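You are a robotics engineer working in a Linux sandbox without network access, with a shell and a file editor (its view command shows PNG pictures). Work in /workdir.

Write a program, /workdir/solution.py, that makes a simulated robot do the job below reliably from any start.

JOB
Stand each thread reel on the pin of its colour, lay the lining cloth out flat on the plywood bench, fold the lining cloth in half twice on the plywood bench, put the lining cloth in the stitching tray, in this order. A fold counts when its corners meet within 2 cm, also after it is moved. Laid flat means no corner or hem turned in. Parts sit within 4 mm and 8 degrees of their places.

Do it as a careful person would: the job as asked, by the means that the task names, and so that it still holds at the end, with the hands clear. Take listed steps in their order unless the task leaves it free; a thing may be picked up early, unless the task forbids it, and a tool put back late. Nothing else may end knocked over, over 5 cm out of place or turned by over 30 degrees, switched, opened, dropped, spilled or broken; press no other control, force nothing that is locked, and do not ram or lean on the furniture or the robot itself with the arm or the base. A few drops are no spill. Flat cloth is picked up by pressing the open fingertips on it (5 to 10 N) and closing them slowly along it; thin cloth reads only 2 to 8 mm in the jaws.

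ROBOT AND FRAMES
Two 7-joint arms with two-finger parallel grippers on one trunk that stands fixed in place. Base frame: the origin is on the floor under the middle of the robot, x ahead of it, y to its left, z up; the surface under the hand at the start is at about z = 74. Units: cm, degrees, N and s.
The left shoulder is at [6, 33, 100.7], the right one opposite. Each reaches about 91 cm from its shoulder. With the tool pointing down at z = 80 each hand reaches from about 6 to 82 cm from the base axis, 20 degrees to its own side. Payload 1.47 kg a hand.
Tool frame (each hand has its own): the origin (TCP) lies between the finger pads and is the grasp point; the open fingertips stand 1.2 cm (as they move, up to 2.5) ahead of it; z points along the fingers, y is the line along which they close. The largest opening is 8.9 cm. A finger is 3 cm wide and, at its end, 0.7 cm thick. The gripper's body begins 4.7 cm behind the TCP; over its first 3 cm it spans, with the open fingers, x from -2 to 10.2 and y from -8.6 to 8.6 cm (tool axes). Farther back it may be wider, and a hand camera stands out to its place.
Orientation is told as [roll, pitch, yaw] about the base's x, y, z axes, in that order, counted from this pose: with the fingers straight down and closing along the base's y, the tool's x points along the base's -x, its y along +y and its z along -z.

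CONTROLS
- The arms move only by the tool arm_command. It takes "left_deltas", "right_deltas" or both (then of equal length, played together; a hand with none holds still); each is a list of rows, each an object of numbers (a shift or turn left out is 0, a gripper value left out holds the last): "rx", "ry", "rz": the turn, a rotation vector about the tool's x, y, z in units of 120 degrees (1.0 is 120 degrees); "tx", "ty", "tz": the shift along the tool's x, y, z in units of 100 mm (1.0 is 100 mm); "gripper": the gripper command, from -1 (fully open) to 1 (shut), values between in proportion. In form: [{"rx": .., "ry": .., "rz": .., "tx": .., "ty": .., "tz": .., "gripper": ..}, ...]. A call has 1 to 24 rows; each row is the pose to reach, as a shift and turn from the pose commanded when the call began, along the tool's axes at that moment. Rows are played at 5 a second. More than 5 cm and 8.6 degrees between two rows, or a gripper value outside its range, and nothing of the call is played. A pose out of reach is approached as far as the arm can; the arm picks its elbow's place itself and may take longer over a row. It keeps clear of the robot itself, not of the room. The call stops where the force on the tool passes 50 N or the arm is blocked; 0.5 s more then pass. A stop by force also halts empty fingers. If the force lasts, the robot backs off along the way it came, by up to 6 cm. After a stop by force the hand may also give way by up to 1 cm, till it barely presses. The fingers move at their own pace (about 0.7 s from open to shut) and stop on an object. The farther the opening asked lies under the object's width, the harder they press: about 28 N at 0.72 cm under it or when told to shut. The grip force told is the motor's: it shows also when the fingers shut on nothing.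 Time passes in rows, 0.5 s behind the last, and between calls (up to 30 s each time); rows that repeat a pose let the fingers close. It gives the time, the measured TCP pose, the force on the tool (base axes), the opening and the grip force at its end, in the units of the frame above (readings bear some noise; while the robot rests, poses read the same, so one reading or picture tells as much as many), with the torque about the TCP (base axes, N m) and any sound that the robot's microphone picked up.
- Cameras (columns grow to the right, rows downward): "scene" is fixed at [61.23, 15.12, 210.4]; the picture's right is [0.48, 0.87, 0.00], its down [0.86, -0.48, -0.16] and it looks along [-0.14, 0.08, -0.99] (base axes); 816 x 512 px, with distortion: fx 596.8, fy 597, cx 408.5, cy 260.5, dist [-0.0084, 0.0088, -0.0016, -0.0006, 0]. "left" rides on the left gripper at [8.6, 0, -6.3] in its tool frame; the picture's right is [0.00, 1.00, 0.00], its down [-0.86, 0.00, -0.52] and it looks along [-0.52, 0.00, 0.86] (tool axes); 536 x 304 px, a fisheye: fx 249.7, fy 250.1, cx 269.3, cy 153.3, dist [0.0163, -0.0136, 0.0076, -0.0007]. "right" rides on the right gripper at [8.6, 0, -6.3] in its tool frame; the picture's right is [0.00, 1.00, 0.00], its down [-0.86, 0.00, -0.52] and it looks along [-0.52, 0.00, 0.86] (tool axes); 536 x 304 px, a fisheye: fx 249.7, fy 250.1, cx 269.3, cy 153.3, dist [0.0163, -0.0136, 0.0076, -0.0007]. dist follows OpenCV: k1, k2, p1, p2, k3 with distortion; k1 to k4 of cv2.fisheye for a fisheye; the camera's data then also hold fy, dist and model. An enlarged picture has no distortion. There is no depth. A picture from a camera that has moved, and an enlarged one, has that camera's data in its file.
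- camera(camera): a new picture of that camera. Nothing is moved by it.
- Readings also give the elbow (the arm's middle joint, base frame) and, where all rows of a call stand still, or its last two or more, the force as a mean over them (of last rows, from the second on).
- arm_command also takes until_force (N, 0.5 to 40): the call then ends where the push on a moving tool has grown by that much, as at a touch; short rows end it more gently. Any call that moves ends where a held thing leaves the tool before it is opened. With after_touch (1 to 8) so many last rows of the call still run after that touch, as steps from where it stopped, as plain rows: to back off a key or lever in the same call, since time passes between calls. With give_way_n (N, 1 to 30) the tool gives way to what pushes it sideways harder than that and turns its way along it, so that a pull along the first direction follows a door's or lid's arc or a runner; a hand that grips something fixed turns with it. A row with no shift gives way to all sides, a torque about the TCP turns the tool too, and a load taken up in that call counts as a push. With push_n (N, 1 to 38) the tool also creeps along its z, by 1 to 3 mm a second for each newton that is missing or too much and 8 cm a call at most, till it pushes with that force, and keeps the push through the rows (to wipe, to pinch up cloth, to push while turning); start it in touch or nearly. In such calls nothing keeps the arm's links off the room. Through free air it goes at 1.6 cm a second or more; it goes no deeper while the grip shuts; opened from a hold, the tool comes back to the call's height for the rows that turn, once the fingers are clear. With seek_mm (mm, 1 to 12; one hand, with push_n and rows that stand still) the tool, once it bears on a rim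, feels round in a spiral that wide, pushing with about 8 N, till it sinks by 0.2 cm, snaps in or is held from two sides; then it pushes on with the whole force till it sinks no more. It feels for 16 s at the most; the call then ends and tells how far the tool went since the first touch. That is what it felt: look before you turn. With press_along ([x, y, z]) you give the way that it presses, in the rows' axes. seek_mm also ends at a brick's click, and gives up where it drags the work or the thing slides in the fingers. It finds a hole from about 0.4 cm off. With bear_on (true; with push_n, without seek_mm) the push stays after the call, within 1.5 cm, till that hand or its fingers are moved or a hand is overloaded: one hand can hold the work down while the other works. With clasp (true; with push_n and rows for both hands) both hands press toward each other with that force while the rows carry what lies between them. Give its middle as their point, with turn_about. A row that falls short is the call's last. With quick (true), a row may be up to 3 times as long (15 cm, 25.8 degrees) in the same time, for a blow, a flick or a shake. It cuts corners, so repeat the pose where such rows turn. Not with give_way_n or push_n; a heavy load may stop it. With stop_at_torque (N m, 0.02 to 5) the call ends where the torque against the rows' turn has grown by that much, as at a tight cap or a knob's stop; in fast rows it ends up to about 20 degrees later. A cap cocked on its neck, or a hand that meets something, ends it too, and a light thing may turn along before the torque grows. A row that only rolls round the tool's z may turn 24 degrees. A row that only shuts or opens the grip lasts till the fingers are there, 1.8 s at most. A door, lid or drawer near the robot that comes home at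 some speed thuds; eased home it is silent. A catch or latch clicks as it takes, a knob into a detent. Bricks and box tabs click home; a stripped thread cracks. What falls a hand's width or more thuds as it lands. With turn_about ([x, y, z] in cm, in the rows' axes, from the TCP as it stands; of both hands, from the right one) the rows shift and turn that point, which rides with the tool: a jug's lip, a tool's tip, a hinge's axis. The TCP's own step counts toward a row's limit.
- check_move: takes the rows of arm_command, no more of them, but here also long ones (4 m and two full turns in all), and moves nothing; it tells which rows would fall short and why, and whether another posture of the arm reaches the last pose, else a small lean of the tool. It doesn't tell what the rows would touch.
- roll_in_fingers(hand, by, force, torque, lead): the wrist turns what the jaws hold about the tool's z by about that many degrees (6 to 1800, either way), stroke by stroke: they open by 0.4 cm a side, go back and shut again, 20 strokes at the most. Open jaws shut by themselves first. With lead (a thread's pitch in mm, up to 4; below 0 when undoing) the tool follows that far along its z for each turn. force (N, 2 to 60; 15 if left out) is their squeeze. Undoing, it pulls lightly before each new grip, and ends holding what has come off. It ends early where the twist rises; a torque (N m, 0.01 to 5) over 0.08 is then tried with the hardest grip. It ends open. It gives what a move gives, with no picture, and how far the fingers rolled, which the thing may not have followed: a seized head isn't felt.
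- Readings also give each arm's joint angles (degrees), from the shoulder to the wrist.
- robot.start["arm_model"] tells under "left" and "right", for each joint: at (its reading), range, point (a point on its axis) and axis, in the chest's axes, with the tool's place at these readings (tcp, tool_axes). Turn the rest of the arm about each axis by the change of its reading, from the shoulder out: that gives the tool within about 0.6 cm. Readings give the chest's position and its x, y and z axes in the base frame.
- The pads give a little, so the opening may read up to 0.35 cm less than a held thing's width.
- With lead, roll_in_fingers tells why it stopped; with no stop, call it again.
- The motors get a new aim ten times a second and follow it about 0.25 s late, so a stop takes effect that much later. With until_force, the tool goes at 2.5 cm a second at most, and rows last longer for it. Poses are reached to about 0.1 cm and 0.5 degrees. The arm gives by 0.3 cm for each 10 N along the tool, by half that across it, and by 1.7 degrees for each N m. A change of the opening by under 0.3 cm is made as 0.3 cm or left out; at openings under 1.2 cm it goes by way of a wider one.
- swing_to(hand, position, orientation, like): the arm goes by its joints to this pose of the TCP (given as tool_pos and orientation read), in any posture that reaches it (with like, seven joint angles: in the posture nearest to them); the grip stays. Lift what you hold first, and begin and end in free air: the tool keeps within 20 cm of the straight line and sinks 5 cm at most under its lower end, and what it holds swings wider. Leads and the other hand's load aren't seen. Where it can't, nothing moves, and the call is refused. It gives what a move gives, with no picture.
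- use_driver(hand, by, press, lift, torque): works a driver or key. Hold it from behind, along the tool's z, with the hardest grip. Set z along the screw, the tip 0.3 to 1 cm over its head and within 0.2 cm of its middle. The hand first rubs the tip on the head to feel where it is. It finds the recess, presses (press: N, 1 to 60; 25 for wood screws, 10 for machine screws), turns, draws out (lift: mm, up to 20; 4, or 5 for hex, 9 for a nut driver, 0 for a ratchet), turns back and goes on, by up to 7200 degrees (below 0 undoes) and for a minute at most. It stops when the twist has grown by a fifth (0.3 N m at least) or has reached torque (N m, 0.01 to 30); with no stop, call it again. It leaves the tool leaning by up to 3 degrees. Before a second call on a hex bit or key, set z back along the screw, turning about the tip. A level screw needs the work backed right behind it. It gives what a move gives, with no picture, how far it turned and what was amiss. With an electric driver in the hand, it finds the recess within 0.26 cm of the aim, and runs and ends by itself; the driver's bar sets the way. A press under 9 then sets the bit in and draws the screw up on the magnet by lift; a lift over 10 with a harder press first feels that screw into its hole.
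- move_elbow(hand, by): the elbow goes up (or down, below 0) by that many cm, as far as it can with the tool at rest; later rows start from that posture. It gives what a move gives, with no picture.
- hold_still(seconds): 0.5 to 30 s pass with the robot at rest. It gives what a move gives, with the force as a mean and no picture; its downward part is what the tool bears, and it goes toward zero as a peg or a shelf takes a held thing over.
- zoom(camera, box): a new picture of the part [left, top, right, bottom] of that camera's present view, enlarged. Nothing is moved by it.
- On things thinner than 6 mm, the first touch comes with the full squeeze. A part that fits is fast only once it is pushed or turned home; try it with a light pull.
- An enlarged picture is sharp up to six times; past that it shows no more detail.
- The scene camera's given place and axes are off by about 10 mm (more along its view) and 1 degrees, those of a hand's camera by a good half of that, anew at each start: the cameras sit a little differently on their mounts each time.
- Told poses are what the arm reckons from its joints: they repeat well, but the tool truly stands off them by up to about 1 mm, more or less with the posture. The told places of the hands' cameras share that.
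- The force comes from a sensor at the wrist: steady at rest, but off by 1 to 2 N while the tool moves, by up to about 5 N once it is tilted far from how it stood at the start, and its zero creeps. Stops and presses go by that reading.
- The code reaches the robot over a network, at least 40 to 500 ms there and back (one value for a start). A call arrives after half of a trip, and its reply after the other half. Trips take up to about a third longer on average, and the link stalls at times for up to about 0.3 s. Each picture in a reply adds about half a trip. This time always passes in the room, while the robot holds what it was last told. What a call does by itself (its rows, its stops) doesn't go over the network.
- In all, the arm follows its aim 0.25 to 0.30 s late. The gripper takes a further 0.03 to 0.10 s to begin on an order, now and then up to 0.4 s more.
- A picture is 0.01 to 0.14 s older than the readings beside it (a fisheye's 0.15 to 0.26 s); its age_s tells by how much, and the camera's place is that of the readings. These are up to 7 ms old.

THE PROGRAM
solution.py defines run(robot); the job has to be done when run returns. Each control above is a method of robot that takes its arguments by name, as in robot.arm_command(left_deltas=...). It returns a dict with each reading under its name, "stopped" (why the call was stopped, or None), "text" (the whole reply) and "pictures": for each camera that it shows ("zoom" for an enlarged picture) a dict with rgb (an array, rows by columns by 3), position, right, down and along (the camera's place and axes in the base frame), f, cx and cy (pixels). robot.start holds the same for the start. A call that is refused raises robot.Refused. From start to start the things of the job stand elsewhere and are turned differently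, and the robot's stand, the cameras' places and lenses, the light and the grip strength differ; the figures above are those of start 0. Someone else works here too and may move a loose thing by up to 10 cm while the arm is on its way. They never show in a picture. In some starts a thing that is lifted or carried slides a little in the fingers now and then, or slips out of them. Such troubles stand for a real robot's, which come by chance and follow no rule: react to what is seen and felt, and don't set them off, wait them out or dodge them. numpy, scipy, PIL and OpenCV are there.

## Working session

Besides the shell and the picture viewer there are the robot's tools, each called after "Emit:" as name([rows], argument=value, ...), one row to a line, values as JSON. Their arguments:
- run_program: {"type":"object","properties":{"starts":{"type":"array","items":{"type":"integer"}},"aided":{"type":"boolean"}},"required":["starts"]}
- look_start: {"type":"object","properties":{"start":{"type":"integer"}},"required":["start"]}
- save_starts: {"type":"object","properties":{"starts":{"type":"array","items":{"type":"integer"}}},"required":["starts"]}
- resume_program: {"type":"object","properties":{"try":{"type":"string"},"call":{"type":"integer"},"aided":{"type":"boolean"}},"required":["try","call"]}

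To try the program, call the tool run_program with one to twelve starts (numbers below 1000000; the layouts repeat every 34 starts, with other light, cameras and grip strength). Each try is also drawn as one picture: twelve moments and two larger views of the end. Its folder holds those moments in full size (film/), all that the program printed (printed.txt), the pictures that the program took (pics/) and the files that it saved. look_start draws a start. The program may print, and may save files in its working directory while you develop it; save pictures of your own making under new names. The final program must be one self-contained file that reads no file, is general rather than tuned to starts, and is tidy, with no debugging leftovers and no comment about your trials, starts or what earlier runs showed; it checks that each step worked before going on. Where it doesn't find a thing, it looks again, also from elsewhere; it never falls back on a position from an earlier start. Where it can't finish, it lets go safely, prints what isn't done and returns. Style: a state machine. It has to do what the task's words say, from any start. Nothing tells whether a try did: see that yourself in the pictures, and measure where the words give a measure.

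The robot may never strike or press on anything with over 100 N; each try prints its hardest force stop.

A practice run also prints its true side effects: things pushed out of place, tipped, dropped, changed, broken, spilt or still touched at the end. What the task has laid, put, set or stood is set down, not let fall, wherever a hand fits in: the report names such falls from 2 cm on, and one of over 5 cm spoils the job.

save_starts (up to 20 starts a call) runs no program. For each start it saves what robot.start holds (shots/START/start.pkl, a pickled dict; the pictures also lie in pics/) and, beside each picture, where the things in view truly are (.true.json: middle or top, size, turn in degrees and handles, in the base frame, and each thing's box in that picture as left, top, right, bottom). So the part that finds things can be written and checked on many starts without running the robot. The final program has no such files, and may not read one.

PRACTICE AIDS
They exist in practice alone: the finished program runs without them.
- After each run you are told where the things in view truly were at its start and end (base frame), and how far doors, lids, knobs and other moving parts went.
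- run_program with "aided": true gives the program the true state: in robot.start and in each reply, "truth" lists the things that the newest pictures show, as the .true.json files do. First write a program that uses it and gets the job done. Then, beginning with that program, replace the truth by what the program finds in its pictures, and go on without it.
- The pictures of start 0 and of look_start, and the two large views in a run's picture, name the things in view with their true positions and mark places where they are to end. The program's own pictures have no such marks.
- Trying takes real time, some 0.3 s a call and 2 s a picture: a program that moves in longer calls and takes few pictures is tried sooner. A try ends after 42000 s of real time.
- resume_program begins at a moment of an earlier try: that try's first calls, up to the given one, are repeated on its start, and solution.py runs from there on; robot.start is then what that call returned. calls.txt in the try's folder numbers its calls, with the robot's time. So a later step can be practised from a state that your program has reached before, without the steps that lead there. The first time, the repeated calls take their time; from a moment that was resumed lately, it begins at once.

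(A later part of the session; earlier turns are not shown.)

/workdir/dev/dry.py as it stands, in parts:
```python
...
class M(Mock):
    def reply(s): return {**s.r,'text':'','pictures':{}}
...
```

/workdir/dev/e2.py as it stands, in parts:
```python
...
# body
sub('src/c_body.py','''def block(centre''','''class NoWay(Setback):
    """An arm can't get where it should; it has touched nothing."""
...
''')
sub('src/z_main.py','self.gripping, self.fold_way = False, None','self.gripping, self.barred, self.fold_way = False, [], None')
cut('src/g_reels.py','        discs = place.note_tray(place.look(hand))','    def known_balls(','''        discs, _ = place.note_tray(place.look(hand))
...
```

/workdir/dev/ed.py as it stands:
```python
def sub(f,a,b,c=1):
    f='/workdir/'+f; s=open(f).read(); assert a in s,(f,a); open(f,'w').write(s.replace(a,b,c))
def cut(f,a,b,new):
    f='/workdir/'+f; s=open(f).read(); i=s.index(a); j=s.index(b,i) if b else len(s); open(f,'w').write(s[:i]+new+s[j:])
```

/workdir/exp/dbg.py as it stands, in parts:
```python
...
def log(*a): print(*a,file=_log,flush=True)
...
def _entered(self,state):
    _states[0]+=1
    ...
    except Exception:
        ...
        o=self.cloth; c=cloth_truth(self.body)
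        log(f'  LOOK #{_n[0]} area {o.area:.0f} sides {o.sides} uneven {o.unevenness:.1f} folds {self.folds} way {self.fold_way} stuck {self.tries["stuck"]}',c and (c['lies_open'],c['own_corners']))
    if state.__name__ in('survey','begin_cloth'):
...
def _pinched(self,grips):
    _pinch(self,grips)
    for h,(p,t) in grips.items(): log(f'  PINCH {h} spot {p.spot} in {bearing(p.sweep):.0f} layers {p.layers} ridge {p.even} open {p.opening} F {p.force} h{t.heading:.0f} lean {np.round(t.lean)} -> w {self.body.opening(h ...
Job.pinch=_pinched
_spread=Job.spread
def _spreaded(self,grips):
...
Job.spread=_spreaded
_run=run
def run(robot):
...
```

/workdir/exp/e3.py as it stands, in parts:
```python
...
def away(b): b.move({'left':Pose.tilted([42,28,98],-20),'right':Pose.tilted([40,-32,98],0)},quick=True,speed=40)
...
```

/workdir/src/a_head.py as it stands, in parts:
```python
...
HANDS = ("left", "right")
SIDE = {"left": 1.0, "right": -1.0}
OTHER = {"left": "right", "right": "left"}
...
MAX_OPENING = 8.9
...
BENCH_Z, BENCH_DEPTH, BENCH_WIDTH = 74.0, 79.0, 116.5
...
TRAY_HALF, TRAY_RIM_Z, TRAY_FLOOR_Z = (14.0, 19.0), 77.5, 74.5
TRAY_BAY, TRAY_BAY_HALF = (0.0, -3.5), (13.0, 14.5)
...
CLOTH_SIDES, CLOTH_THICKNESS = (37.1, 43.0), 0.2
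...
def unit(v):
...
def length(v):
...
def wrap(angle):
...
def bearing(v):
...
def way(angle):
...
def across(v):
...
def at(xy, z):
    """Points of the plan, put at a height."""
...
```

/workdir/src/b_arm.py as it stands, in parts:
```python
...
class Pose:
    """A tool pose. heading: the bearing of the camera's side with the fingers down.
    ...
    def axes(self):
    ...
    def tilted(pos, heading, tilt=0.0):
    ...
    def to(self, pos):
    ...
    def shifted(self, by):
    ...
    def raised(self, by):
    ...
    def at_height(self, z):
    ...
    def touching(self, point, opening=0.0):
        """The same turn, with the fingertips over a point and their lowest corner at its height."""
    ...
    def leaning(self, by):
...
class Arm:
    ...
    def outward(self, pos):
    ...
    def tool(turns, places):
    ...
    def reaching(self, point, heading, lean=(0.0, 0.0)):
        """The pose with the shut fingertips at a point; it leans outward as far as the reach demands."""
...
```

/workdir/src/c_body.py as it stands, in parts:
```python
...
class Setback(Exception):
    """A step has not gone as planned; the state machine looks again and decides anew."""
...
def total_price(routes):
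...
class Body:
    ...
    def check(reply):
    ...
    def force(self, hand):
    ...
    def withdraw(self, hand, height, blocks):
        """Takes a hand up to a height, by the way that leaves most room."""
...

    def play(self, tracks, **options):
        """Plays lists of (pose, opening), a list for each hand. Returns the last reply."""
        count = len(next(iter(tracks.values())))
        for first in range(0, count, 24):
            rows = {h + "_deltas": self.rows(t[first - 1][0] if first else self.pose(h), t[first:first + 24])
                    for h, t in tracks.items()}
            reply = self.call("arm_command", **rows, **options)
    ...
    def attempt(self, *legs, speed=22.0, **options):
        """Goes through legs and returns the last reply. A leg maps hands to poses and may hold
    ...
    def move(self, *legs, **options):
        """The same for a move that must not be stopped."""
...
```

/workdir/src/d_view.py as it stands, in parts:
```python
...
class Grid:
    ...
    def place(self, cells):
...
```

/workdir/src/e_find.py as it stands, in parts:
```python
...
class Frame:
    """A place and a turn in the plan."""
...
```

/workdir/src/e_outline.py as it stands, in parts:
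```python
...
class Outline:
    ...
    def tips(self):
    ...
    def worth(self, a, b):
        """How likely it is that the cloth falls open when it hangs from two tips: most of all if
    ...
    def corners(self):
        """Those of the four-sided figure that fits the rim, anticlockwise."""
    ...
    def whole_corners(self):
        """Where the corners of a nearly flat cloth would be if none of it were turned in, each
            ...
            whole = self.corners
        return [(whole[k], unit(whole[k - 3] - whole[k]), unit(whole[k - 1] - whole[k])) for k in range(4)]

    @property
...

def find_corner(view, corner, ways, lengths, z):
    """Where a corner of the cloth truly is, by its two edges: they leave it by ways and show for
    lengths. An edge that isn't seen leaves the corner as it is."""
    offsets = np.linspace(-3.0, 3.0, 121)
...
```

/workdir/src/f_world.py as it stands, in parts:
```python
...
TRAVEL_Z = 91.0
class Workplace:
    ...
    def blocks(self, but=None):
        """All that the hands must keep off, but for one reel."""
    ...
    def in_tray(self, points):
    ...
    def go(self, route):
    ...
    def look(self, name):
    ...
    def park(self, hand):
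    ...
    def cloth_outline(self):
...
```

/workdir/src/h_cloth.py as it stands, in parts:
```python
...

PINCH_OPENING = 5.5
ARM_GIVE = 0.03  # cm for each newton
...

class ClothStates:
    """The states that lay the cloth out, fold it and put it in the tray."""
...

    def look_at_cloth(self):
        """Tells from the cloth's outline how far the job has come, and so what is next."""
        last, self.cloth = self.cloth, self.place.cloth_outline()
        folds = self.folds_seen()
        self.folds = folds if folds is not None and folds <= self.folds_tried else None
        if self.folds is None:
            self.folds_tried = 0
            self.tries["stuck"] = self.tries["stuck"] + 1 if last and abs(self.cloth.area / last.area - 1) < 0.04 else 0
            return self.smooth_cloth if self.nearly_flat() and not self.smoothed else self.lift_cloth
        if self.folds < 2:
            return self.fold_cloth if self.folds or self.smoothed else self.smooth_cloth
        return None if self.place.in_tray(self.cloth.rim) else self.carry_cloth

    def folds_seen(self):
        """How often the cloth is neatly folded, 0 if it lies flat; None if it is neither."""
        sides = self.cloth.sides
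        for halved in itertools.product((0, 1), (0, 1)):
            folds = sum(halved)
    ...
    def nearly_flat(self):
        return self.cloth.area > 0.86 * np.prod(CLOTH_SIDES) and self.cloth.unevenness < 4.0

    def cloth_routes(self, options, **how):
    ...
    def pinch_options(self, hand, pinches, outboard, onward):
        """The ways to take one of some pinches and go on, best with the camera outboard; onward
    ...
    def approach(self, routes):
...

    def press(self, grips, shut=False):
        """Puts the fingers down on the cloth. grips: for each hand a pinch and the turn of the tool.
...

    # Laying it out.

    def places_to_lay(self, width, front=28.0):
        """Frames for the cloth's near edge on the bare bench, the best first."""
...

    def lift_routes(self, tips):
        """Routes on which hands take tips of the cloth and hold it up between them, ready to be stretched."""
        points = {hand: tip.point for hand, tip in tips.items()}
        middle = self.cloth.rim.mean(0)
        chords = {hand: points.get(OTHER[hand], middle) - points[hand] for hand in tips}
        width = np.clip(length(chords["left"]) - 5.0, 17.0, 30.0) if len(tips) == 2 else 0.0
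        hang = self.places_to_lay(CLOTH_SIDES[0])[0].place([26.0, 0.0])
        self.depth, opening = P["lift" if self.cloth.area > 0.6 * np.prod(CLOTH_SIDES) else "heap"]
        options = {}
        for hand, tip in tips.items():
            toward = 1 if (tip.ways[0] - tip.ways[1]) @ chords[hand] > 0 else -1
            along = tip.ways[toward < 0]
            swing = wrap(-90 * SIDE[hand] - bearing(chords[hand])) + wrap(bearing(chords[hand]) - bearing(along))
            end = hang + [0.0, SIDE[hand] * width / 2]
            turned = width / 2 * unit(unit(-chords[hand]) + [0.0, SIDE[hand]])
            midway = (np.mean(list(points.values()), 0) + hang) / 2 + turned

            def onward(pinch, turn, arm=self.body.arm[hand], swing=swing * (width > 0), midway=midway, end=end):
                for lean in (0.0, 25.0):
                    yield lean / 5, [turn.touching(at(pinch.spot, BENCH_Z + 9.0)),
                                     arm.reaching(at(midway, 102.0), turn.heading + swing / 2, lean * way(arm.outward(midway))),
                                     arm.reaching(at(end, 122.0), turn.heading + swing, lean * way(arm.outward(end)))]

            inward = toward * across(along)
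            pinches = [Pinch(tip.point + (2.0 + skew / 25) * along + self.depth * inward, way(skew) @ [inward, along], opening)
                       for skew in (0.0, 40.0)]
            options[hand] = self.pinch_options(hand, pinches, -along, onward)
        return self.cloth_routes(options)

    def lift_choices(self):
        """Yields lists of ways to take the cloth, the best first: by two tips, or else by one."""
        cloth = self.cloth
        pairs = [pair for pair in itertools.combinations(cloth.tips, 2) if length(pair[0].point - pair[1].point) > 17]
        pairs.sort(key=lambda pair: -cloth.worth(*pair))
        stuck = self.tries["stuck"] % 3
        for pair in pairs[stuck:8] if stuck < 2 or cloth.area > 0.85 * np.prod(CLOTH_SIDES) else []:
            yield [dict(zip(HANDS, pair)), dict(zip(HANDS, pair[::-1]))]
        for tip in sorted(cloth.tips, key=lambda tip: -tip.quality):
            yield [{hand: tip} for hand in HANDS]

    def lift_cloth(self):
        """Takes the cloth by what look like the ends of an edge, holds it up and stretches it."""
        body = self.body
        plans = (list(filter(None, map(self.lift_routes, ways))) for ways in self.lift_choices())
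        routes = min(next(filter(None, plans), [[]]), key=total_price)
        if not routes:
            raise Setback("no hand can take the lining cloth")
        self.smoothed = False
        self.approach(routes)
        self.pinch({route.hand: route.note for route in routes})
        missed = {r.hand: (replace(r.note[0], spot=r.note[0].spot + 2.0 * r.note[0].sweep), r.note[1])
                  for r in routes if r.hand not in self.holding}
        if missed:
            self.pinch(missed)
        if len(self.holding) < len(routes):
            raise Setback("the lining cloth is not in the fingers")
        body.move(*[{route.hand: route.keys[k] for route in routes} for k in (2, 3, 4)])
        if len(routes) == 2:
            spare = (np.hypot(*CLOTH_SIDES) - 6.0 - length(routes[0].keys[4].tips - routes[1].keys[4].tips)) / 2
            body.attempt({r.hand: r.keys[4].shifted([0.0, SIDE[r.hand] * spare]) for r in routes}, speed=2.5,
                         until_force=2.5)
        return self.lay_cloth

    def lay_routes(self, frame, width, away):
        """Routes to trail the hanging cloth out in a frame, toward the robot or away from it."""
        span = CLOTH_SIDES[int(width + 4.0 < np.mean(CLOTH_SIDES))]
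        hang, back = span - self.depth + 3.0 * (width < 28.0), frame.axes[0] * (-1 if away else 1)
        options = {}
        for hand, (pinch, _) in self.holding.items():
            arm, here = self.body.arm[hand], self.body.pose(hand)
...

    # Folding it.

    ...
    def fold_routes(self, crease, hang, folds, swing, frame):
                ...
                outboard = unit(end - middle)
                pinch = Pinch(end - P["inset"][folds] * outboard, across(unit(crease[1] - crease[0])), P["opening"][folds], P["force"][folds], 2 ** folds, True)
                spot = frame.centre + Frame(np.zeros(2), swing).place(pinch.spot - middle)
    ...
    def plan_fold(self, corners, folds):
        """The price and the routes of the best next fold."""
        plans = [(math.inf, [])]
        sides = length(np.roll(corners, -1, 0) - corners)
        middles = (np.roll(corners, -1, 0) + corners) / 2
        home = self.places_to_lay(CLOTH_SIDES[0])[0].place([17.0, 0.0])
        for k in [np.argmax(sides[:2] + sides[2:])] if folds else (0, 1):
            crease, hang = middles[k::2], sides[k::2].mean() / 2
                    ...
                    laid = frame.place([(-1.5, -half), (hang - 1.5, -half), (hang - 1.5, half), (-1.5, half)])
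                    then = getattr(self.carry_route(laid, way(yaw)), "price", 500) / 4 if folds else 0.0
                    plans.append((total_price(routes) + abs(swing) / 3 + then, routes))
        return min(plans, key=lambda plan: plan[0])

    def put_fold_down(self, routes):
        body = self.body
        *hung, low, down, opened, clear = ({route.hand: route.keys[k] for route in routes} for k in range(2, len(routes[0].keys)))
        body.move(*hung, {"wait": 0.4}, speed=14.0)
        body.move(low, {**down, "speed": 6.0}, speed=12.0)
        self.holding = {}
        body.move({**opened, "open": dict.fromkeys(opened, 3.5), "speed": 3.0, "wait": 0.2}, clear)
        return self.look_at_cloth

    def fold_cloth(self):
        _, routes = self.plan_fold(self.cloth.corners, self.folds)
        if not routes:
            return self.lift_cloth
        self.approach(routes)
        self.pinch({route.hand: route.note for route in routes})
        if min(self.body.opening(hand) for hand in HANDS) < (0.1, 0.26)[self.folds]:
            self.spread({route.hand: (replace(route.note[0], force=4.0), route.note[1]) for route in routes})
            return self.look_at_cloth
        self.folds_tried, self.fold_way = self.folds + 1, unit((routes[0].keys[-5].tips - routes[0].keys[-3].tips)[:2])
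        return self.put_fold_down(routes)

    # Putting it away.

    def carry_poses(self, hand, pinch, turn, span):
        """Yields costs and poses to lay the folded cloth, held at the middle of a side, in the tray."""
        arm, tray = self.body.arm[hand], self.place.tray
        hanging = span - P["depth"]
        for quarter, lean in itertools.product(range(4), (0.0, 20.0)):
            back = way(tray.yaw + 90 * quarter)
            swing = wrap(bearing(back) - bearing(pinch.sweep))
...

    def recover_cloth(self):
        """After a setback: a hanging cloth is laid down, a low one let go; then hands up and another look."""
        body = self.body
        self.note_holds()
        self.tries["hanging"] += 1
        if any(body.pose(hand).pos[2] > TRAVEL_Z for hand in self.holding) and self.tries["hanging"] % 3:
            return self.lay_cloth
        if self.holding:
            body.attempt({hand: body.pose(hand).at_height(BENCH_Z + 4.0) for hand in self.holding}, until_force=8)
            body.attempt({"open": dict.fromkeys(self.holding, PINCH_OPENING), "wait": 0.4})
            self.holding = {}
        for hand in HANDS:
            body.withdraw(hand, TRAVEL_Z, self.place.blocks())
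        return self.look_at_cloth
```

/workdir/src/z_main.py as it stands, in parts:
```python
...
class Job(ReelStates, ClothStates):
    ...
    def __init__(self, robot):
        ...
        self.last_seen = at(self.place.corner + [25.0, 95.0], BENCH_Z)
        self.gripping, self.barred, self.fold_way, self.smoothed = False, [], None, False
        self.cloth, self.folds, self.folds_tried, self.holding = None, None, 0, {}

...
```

```bash
cd /workdir; cp -r src old/src_014; cd dev; cat > e15.py <<'E'
from ed import *
f='src/h_cloth.py'
cut(f,'PINCH_OPENING = 5.5','class ClothStates','''PINCH_OPENING, STROKE_START = 5.5, 2.2
ARM_GIVE = 0.035  # cm for each newton
LAYER = 0.1  # cm of pressed cloth
CLOTH_AREA = CLOTH_SIDES[0] * CLOTH_SIDES[1]
P = dict(opening=(5.0, 7.0), force=(10.0, 14.0), lean=(20.0, 20.0), drag=(1.0, 1.0), inset=(2.0, 2.0), first=False,
         depth=3.0, carry="edge", carryforce=10.0, carryopen=6.0,
         corner=3.0, bisect=True, heapbisect=False, iron=True, laydrag=5.0, flip=True, step=-0.15)


@dataclass(frozen=True)
class Pinch:
    """Both fingers pressed on the cloth, to meet at a spot. They move evenly; or one stays on the
    spot, higher by a step, while the other sweeps toward it."""
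    spot: np.ndarray
    sweep: np.ndarray
    opening: float
    force: float = 10.0
    layers: int = 1
    step: float = None

    def pose(self, turn, opening, z):
        if self.step is None:
            return turn.touching(at(self.spot, z + LAYER * (self.layers - 1)), opening)
        tip = math.degrees(math.asin(self.step / (opening + 1.4)))
        return turn.leaning(tip * self.sweep).touching(at(self.spot - opening / 2 * self.sweep, z), opening)


''')
cut(f,'    def look_at_cloth','    def folds_seen','''    def look_at_cloth(self):
        """Tells from the cloth's outline how far the job has come, and so what is next."""
        last, self.cloth = self.cloth, self.place.cloth_outline()
        self.folds = self.folds_seen()
        if self.folds is None or self.folds > len(self.closed):
            self.folds, self.closed = None, []
            gain = self.cloth.area - (last.area if last else 0.0)
            if self.nearly_flat() and (not self.smoothed or self.smoothed < 3 and gain > 8.0):
                return self.smooth_cloth
            self.tries["stuck"] = 0 if gain > 0.04 * self.cloth.area else self.tries["stuck"] + 1
            return self.lift_cloth
        self.closed = self.closed[:self.folds]
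        if self.folds < 2:
            return self.fold_cloth
        return None if self.place.in_tray(self.cloth.rim) else self.carry_cloth

''')
sub(f,'0.86 * np.prod(CLOTH_SIDES) and self.cloth.unevenness < 4.0','0.88 * CLOTH_AREA and self.cloth.unevenness < 4.0')
cut(f,'    def press(','    # Laying it out.','''    def press(self, grips):
        """Puts the open fingers down on the cloth. grips: for each hand a pinch and the turn of the
        tool. Returns the poses aimed at, and the height to which each hand has to go for its force."""
        body = self.body

        def poses(z):
            return {hand: pinch.pose(turn, pinch.opening, z) for hand, (pinch, turn) in grips.items()}

        free = {hand: body.force(hand)[2] for hand in grips}
        body.move({**poses(BENCH_Z + 1.8), "speed": 10.0, "open": {hand: pinch.opening for hand, (pinch, _) in grips.items()}},
                  {**poses(BENCH_Z), "speed": 4.0})
        return poses(BENCH_Z), {
            hand: BENCH_Z + ARM_GIVE * np.clip(body.force(hand)[2] - free[hand] - pinch.force, -20.0, 10.0 * (pinch.step is None))
            for hand, (pinch, _) in grips.items()}

    def pinch(self, grips):
        """Presses the open fingers on the cloth, shuts them along the bench and eases off."""
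        aims, heights = self.press(grips)
        tracks = {}
        for hand, (pinch, turn) in grips.items():
            openings = [pinch.opening, *np.linspace(pinch.opening, 0.0, P.get("rows", 11)), 0.0, 0.0]
            tracks[hand] = [(pinch.pose(turn, opening, heights[hand] if opening > 0.3 else BENCH_Z + 0.2), opening)
                            for opening in openings]
        self.holding = {**self.holding, **grips}
        self.body.check(self.body.play(tracks, aims))
        self.note_holds()

    def note_holds(self):
        self.holding = {hand: grip for hand, grip in self.holding.items() if self.body.opening(hand) > 0.05}

    def stroke(self, grips):
        """Presses the fingers on the cloth, opens them along the bench and takes them up."""
        aims, heights = self.press({hand: (replace(pinch, opening=STROKE_START), turn) for hand, (pinch, turn) in grips.items()})
        tracks = {}
        for hand, (pinch, turn) in grips.items():
            z = heights[hand]
            steps = [(opening, z) for opening in np.linspace(STROKE_START, pinch.opening, 7)]
            steps += [(pinch.opening, height) for height in (z, z + 1.0, *np.linspace(z + 4.0, TRAVEL_Z - 2.0, 4))]
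            tracks[hand] = [(pinch.pose(turn, opening, height), opening) for opening, height in steps]
        self.body.check(self.body.play(tracks, aims))

    def let_cloth_go(self, grips, iron):
        """Opens the fingers just over the bench, perhaps irons out the ridge that they held, and takes them up."""
        def leg(opening, z, **more):
            return {**{hand: pinch.pose(turn, opening, z) for hand, (pinch, turn) in grips.items()},
                    "open": dict.fromkeys(grips, opening), **more}

        legs = [leg(STROKE_START, BENCH_Z + 0.7, speed=3.0, wait=0.2)]
        legs += [leg(opening, BENCH_Z + (0.0 if iron else 0.7), speed=3.0) for opening in np.linspace(STROKE_START, 6.5, 5)]
        self.body.move(*legs, leg(6.5, BENCH_Z + 3.0, speed=8.0), leg(6.5, TRAVEL_Z - 2.0))
        self.holding = {}

''')
cut(f,'    def lift_routes','    def lift_choices','''    def lift_routes(self, tips):
        """Routes on which hands take tips of the cloth and hold it up between them, ready to be stretched."""
        points = {hand: tip.point for hand, tip in tips.items()}
        middle = self.cloth.rim.mean(0)
        chords = {hand: points.get(OTHER[hand], middle) - points[hand] for hand in tips}
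        width = np.clip(length(chords["left"]) - 5.0, 17.0, 30.0) if len(tips) == 2 else 0.0
        hang = self.lane.place([26.0, 0.0])
        options = {}
        for hand, tip in tips.items():
            toward = 1 if (tip.ways[0] - tip.ways[1]) @ chords[hand] > 0 else -1
            along = tip.ways[toward < 0]
            swing = wrap(-90 * SIDE[hand] - bearing(chords[hand])) + wrap(bearing(chords[hand]) - bearing(along))
            end = hang + [0.0, SIDE[hand] * width / 2]
            turned = width / 2 * unit(unit(-chords[hand]) + [0.0, SIDE[hand]])
            midway = (np.mean(list(points.values()), 0) + hang) / 2 + turned

            def onward(pinch, turn, arm=self.body.arm[hand], swing=swing * (width > 0), midway=midway, end=end):
                for lean in (0.0, 25.0):
                    yield lean / 5, [turn.touching(at(pinch.spot, BENCH_Z + 9.0)),
                                     arm.reaching(at(midway, 102.0), turn.heading + swing / 2, lean * way(arm.outward(midway))),
                                     arm.reaching(at(end, 122.0), turn.heading + swing, lean * way(arm.outward(end)))]

            inward, halving = toward * across(along), unit(np.add(*tip.ways))
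            pinches = [Pinch(tip.point + (2.0 + skew / 40) * along + 4.0 * inward, way(skew) @ [inward, along], PINCH_OPENING, step=0.0)
                       for skew in (0.0, 40.0)]
            if P["bisect" if self.cloth.area > 0.6 * CLOTH_AREA else "heapbisect"]:
                pinches.insert(0, Pinch(tip.point + P["corner"] * halving, across(halving), 2 * P["corner"] - 1.0))
            options[hand] = self.pinch_options(hand, pinches, -halving, onward)
        return self.cloth_routes(options)

    def lays_away(self, routes):
        """Whether the cloth is to be trailed away from the robot. That keeps its upper side up, or
        turns it over if what is turned in could not be stroked out from above."""
        if len(routes) < 2 or self.cloth.area < 0.7 * CLOTH_AREA:
            return False
        spots = {route.hand: route.note[0].spot for route in routes}
        behind = (self.cloth.rim.mean(0) - spots["right"]) @ across(spots["left"] - spots["right"]) > 0
        return behind != bool(self.smoothed and P["flip"])

''')
cut(f,'    def lift_choices','    # Folding it.','''    def lift_choices(self):
        """Yields lists of ways to take the cloth, the best first: by two tips, or else by one."""
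        cloth = self.cloth
        pairs = [pair for pair in itertools.combinations(cloth.tips, 2) if length(pair[0].point - pair[1].point) > 17]
        pairs.sort(key=lambda pair: -cloth.worth(*pair))
        stuck = self.tries["stuck"] % 4 if cloth.area < 0.8 * CLOTH_AREA else 0
        for pair in pairs[stuck // 2:8] if stuck < 3 else []:
            yield [dict(zip(HANDS, pair)), dict(zip(HANDS, pair[::-1]))]
        for tip in sorted(cloth.tips, key=lambda tip: -tip.quality):
            yield [{hand: tip} for hand in HANDS]

    def lift_cloth(self):
        """Takes the cloth by what look like the ends of an edge, holds it up and stretches it."""
        body = self.body
        self.lane = self.places_to_lay(CLOTH_SIDES[0])[0]
        plans = (list(filter(None, map(self.lift_routes, ways))) for ways in self.lift_choices())
        routes = min(next(filter(None, plans), [[]]), key=lambda routes: total_price(routes) + 30 * self.lays_away(routes))
        if not routes:
            raise Setback("no hand can take the lining cloth")
        self.away, self.turning_over, self.smoothed = self.lays_away(routes), bool(self.smoothed and P["flip"]), 0
        self.approach(routes)
        grips = {route.hand: route.note for route in routes}
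        self.pinch(grips)
        missed = {hand: (replace(pinch, spot=pinch.spot + 2.0 * unit(self.cloth.rim.mean(0) - pinch.spot)), turn)
                  for hand, (pinch, turn) in grips.items() if hand not in self.holding}
        if missed:
            body.move({hand: body.pose(hand).raised(2.0) for hand in missed})
            self.pinch(missed)
        if len(self.holding) < len(routes):
            raise Setback("the lining cloth is not in the fingers")
        body.move(*[{route.hand: route.keys[k] for route in routes} for k in (2, 3, 4)])
        if len(routes) == 2:
            spare = (np.hypot(*CLOTH_SIDES) - 6.0 - length(routes[0].keys[4].tips - routes[1].keys[4].tips)) / 2
            body.attempt({r.hand: r.keys[4].shifted([0.0, SIDE[r.hand] * spare]) for r in routes}, speed=2.5,
                         until_force=2.5)
        return self.lay_cloth

    def lay_routes(self, frame, width, away, drag):
        """Routes to trail the hanging cloth out in a frame, toward the robot or away from it."""
        span = CLOTH_SIDES[int(width + 4.0 < np.mean(CLOTH_SIDES))]
        hang, back = span - 2.0 + 4.0 * (width < 28.0), frame.axes[0] * (-1 if away else 1)
        options = {}
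        for hand in self.holding:
            arm, here = self.body.arm[hand], self.body.pose(hand)
            spot, heading = frame.place([span - 2.5 if away else 2.5, SIDE[hand] * width / 2]), here.heading + frame.yaw
            letting = Pinch(spot, way(heading + 90), 6.5)
            start = at(spot + (hang + drag + 2.0) * back, BENCH_Z + hang + 2.5 + min(drag, 0.0) / 2)
            options[hand] = []
            for tilt, tip, lean in itertools.product((0, 14, -14, 28, -28), (0, 15, -15), (0, 20, 40)):
                turn = Pose.tilted(here.pos, heading, tilt).leaning(tip * letting.sweep)
                keys = [here, arm.reaching(start, heading, lean * back), turn.touching(at(spot + 4.0 * back, BENCH_Z + 3.5)),
                        letting.pose(turn, 0.0, BENCH_Z + 0.7), letting.pose(turn, letting.opening, BENCH_Z), turn.to(at(spot, TRAVEL_Z))]
                options[hand].append((abs(tilt) + 3 * abs(tip) + lean / 2, keys, (letting, turn)))
        return self.cloth_routes(options, onward=True)

    def lay_cloth(self):
        """Lowers the hanging cloth while drawing it along, so that it trails out on the bench."""
        body = self.body
        self.note_holds()
        if not self.holding:
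            return self.recover_cloth
        for hand in set(HANDS) - set(self.holding):
            self.place.park(hand)
        width = length(body.pose("left").tips - body.pose("right").tips) - 0.8 if len(self.holding) == 2 else 0.0
        frames = self.places_to_lay(np.clip(width + 4.0, *CLOTH_SIDES))
        widths = sorted({min(width, side - 3.0) for side in CLOTH_SIDES}, reverse=True)
        ways = [(frame, widths[0], True, drag) for frame in frames[:5] for drag in (P["laydrag"], 0.0) if self.away]
        ways += [(frame, w, False, drag) for w in widths for frame in frames for drag in (P["laydrag"], 0.0, -8.0)]
        way_laid, routes = next(((how, routes) for how in ways for routes in [self.lay_routes(*how)] if routes), (None, None))
        if not routes:
            raise Setback("there is no way to lay the lining cloth down")
        self.way_laid = way_laid
        out, low, down = ({route.hand: route.keys[k] for route in routes} for k in (1, 2, 3))
        body.move({**out, "wait": 0.4}, low, {**down, "speed": 8.0})
        ridged = all(pinch.step is None for pinch, _ in self.holding.values())
        self.let_cloth_go({route.hand: route.note for route in routes},
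                          P["iron"] and ridged and not self.turning_over and way_laid[2] == self.away)
        return self.look_at_cloth

    def strokes(self):
        """The strokes toward the places where the cloth is shortest of its whole outline."""
        cloth, wanting = self.cloth, []
        for corner, ahead, back, side in cloth.whole_corners():
            near = cloth.shortfall(corner)
            inward = unit(max(near @ ahead, 0.3) * ahead + max(near @ back, 0.3) * back)
            aside = sum(1.5 * max(1 - 1.414 * (inward @ edge), 0.0) * edge for edge in (ahead, back))
            wanting.append((length(near) + 0.6, corner + aside, inward, length(near)))
            for point in corner + np.linspace(7.0, side - 7.0, 9)[:, None] * ahead:
                short = length(cloth.shortfall(point))
                wanting.append((short, point, across(ahead), short))
        strokes = []
        for need, point, inward, short in sorted(wanting, key=lambda want: -want[0]):
            opening = min(2 * short + 4.5, MAX_OPENING)
            if need > 1.3 and all(length(point - s.spot + s.opening * s.sweep) > 13.0 for s in strokes):
                strokes.append(Pinch(point + opening * inward, inward, opening, 7.0, step=P["step"]))
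        return strokes[:4]

    def smooth_cloth(self):
        """Strokes out what is turned in: one finger holds the cloth while the other moves toward the edge."""
        self.smoothed += 1
        for stroke in sorted(self.strokes(), key=lambda stroke: stroke.spot[1]):
            def onward(pinch, turn):
                yield 0.0, [pinch.pose(turn, STROKE_START, BENCH_Z)]

            plans = [self.cloth_routes({hand: self.pinch_options(hand, [stroke], 0 * stroke.sweep, onward)}) for hand in HANDS]
            for route in sorted(itertools.chain(*plans), key=lambda route: route.price)[:1]:
                self.place.park(OTHER[route.hand])
                self.place.go(route)
                self.stroke({route.hand: route.note})
        return self.look_at_cloth

''')
sub(f,'''P["force"][folds], 2 ** folds, True)''','''P["force"][folds], 2 ** folds)''')
sub(f,'''        home = self.places_to_lay(CLOTH_SIDES[0])[0].place([17.0, 0.0])
''','''        home = self.places_to_lay(CLOTH_SIDES[0])[0].place([17.0, 0.0])
''')
sub(f,'''                    then = getattr(self.carry_route(laid, way(yaw)), "price", 500) / 4 if folds else 0.0
                    plans.append((total_price(routes) + abs(swing) / 3 + then, routes))
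''','''                    closed = [Frame(np.zeros(2), swing).place(side) for side in self.closed] + [-way(yaw)]
                    then = getattr(self.carry_route(laid, closed), "price", 500) / 4 if folds else 0.0
                    plans.append((total_price(routes) + abs(swing) / 3 + then + 25 * (hang < 20.0 and not folds), routes, closed))
''')
sub(f,'plans = [(math.inf, [])]','plans = [(math.inf, [], [])]')
cut(f,'    def put_fold_down','    # Putting it away.','''    def put_fold_down(self, routes):
        body = self.body
        *hung, low, down, opened, clear = ({route.hand: route.keys[k] for route in routes} for k in range(2, len(routes[0].keys)))
        body.move(*hung, {"wait": 0.4}, speed=14.0)
        body.move(low, {**down, "speed": 6.0}, speed=12.0)
        body.move({**opened, "open": dict.fromkeys(opened, 3.5), "speed": 3.0, "wait": 0.2}, clear)
        self.holding = {}
        return self.look_at_cloth

    def fold_cloth(self):
        body = self.body
        _, routes, closed = self.plan_fold(self.cloth.corners, self.folds)
        self.tries["pinches"] += 1
        if not routes or self.tries["pinches"] > 4:
            self.tries["pinches"] = 0
            return self.lift_cloth
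        self.approach(routes)
        grips = {route.hand: route.note for route in routes}
        order = sorted(HANDS, key=lambda hand: -grips[hand][0].spot @ self.closed[0]) if self.folds else HANDS
        for hands in [order[:1], order[1:]] if self.folds and P["first"] else [order]:
            self.pinch({hand: grips[hand] for hand in hands})
        if len(self.holding) < 2 or self.folds and not self.single[order[1]] + 0.065 < body.opening(order[1]) < 0.8:
            self.let_cloth_go(grips, True)
            return self.look_at_cloth
        self.single = {hand: min(body.opening(hand), 0.22) for hand in HANDS}
        self.closed, self.tries["pinches"] = closed, 0
        return self.put_fold_down(routes)

''')
cut(f,'    def carry_poses','    def recover_cloth','''    def carry_poses(self, hand, pinch, turn, inward, span):
        """Yields costs and poses to lay the folded cloth, held at the middle of a side, in the tray."""
        arm, tray = self.body.arm[hand], self.place.tray
        hanging = span - 2.0
        for quarter, lean in itertools.product(range(4), (0.0, 20.0)):
            back = way(tray.yaw + 90 * quarter)
            swing = wrap(bearing(back) - bearing(inward))
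            spot = tray.place(TRAY_BAY) + (2.0 - span / 2) * back
            start = hanging + TRAY_BAY_HALF[quarter % 2] - span / 2 - 1.8
            poses = [turn.touching(at(pinch.spot + 0.3 * hanging * inward, BENCH_Z + 0.7 * hanging)),
                     arm.reaching(at(pinch.spot + 0.5 * hanging * inward, 85.0 + hanging), turn.heading)]
            for run, z in ((start, 85.0 + hanging), (start, TRAY_FLOOR_Z + hanging + 1.5),
                           (3.0, TRAY_FLOOR_Z + 3.5), (0.0, TRAY_FLOOR_Z + 1.0)):
                poses.append(arm.reaching(at(spot + run * back, z), turn.heading + swing, lean * back * (run < start)))
            opened = poses[-1].touching(at(spot, TRAY_FLOOR_Z + 1.0), 3.5)
            cost = abs(swing) / 10 + 1.5 * length(poses[-1].lean) + 4 * (quarter % 2 == 0)
            yield cost, poses + [opened, opened.at_height(TRAVEL_Z)]

    def carry_route(self, corners, closed):
        """The best route for a hand to take the folded cloth by the middle of its last fold."""
        middles = (np.roll(corners, -1, 0) + corners) / 2
        k = np.argmax(middles @ closed[-1])
        inward, span = across(unit(corners[k - 3] - corners[k])), length(middles[k - 2] - middles[k])
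        pinch = Pinch(middles[k] + 2.0 * inward, across(inward), P["carryopen"], P["carryforce"], 4)
        plans = [self.cloth_routes({hand: self.pinch_options(hand, [pinch], -inward, lambda *grip: self.carry_poses(hand, *grip, inward, span))})
                 for hand in HANDS]
        return min(itertools.chain(*plans), key=lambda route: route.price, default=None)

    def carry_cloth(self):
        route = self.carry_route(self.cloth.corners, self.closed)
        if route is None:
            return self.lift_cloth
        self.approach([route])
        self.pinch({route.hand: route.note})
        if not self.holding:
            raise Setback("the lining cloth is not in the fingers")
        return self.put_fold_down([route])

''')
cut(f,'    def recover_cloth',None,'''    def recover_cloth(self):
        """After a setback: a hanging cloth is laid down, a low one let go; then hands up and another look."""
        body = self.body
        self.note_holds()
        self.tries["hanging"] += 1
        if any(body.pose(hand).pos[2] > TRAVEL_Z for hand in self.holding) and self.tries["hanging"] % 3:
            return self.lay_cloth
        if self.holding:
            body.attempt({hand: body.pose(hand).at_height(BENCH_Z + 4.0) for hand in self.holding}, until_force=8)
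        body.move({"open": dict.fromkeys(HANDS, PINCH_OPENING), "wait": 0.6})
        self.holding = {}
        for hand in HANDS:
            body.withdraw(hand, TRAVEL_Z, self.place.blocks())
        return self.look_at_cloth
''')
sub('src/c_body.py','''    def play(self, tracks, **options):
        """Plays lists of (pose, opening), a list for each hand. Returns the last reply."""
        count = len(next(iter(tracks.values())))
        for first in range(0, count, 24):
            rows = {h + "_deltas": self.rows(t[first - 1][0] if first else self.pose(h), t[first:first + 24])
                    for h, t in tracks.items()}''','''    def play(self, tracks, aims=None, **options):
        """Plays lists of (pose, opening), a list for each hand, and returns the last reply. Hands
        that press on something go on from the aims that they were last given."""
        count = len(next(iter(tracks.values())))
        aims = aims or {h: self.pose(h) for h in tracks}
        for first in range(0, count, 24):
            rows = {h + "_deltas": self.rows(t[first - 1][0] if first else aims[h], t[first:first + 24])
                    for h, t in tracks.items()}''')
f='src/e_outline.py'
sub(f,'''        return [(whole[k], unit(whole[k - 3] - whole[k]), unit(whole[k - 1] - whole[k])) for k in range(4)]
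''','''        return [(whole[k], unit(whole[k - 3] - whole[k]), unit(whole[k - 1] - whole[k]), length(whole[k - 3] - whole[k]))
                for k in range(4)]

    def shortfall(self, point):
        """The way from a point to the cloth; none if it is on it."""
        inside = cv2.pointPolygonTest(self.rim.astype(np.float32), tuple(map(float, point)), False) > 0
        return (self.rim[length(self.rim - point).argmin()] - point) * (not inside)
''')
cut(f,'\n\ndef find_corner',None,'')
sub('src/z_main.py','''        self.gripping, self.barred, self.fold_way, self.smoothed = False, [], None, False
        self.cloth, self.folds, self.folds_tried, self.holding = None, None, 0, {}''','''        self.gripping, self.barred = False, []
        self.cloth = self.folds = self.lane = self.single = None
        self.holding, self.closed, self.smoothed = {}, [], 0
        self.away = self.turning_over = False''')
f='exp/dbg.py'
sub(f,"way {self.fold_way} ","closed {np.round(self.closed,1).tolist()} ")
sub(f,"ridge {p.even}","ridge {p.step is None}")
cut(f,"_spread=Job.spread","_run=run",'''_stroke=Job.stroke
def _stroked(self,grips):
    for h,(p,t) in grips.items(): log(f'  SPREAD {h} spot {p.spot} in {bearing(p.sweep):.0f} open {p.opening:.1f} F {p.force} h{t.heading:.0f} lean {np.round(t.lean)}')
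    _stroke(self,grips)
Job.stroke=_stroked
_letgo=Job.let_cloth_go
def _letgone(self,grips,iron):
    w=getattr(self,'way_laid',None)
    log(f'  LETGO iron {iron} flip {self.turning_over} wanted_away {self.away}',w and f'width {w[1]:.1f} away {w[2]} drag {w[3]} yaw {w[0].yaw}',*[f'{h} {p.spot} h{t.heading:.0f} l{np.round(t.lean)}' for h,(p,t) in grips.items()])
    _letgo(self,grips,iron)
Job.let_cloth_go=_letgone
''')
E
python e15.py; cd ..; grep -n "\.play(" src/g_reels.py src/c_body.py | cut -c1-170; tail -5 src/e_outline.py
```

```text
src/c_body.py:272:        return self.play(tracks, **options)
    def unevenness(self):
        """How far the rim and its four-sided figure are apart at the most."""
        figure = self.corners.astype(np.float32)
        return max(max(abs(cv2.pointPolygonTest(figure, tuple(point), True)) for point in self.rim[::2]),
                   length(self.rim[:, None] - self.corners).min(0).max())
```

```bash
cd /workdir && ls && wc -l src/*.py && cat build.sh && ls exp dev runs | head -150
```

```text
__pycache__
build.sh
dev
exp
old
pics
runs
shots
solution.py
src
start0
tmp
    71 src/a_head.py
   222 src/b_arm.py
   276 src/c_body.py
   143 src/d_view.py
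   232 src/e_find.py
   140 src/e_outline.py
   240 src/f_world.py
   384 src/g_reels.py
   455 src/h_cloth.py
    40 src/z_main.py
  2203 total
#!/bin/bash
cd /workdir; cat src/*.py "$@" > solution.py; python -c "import ast;ast.parse(open('/workdir/solution.py').read())"
dev:
acc.py
c1.py
c2.py
c3.py
common.py
cs.py
d2.py
diag.py
dry.py
dry3.py
dry4.py
e15.py
e2.py
ed.py
ikfit.py
ins.py
lay.py
lib.py
looks.py
ly.py
mkres.py
mock.py
mockc.py
mockd.py
mockl.py
mont.py
moved.py
mp.py
ns.py
ov.py
par.sh
pics.py
pk.py
rack.py
recal.py
room.py
s1.py
s2.py
s3.py
seat.py
seq.py
slide.py
sp.py
t1.py
tab.py
tips.py
tops_data.py
tops_stat.py
tops_test.py
tr.py
two.py
zs.py

exp:
dbg.py
e1.py
e2.py
e3.py
quick.py
reelonly.py
res.py
x1.py
x2.py
x3.py
x4.py

runs:
003_start1
004_start18
004_start19
004_start32
005_start14
005_start18
005_start19
005_start21
005_start32
005_start5
006_start124
006_start127
006_start158
006_start161
006_start192
006_start195
006_start25
006_start43
006_start59
006_start77
006_start9
006_start93
007_start0
007_start14
007_start17
007_start23
007_start25
007_start26
007_start29
007_start30
007_start31
007_start4
007_start8
007_start9
008_start1
008_start10
008_start12
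008_start13
008_start16
008_start2
008_start20
008_start22
008_start3
008_start33
008_start6
008_start7
009_start11
009_start12
009_start13
009_start15
009_start16
009_start2
009_start22
009_start24
009_start31
009_start33
009_start6
009_start7
010_start1
010_start10
010_start13
010_start16
010_start17
010_start20
010_start22
010_start3
010_start4
010_start5
010_start6
010_start8
011_start1
011_start10
011_start11
011_start13
011_start16
011_start17
011_start19
011_start2
011_start20
011_start3
011_start6
011_start9
```

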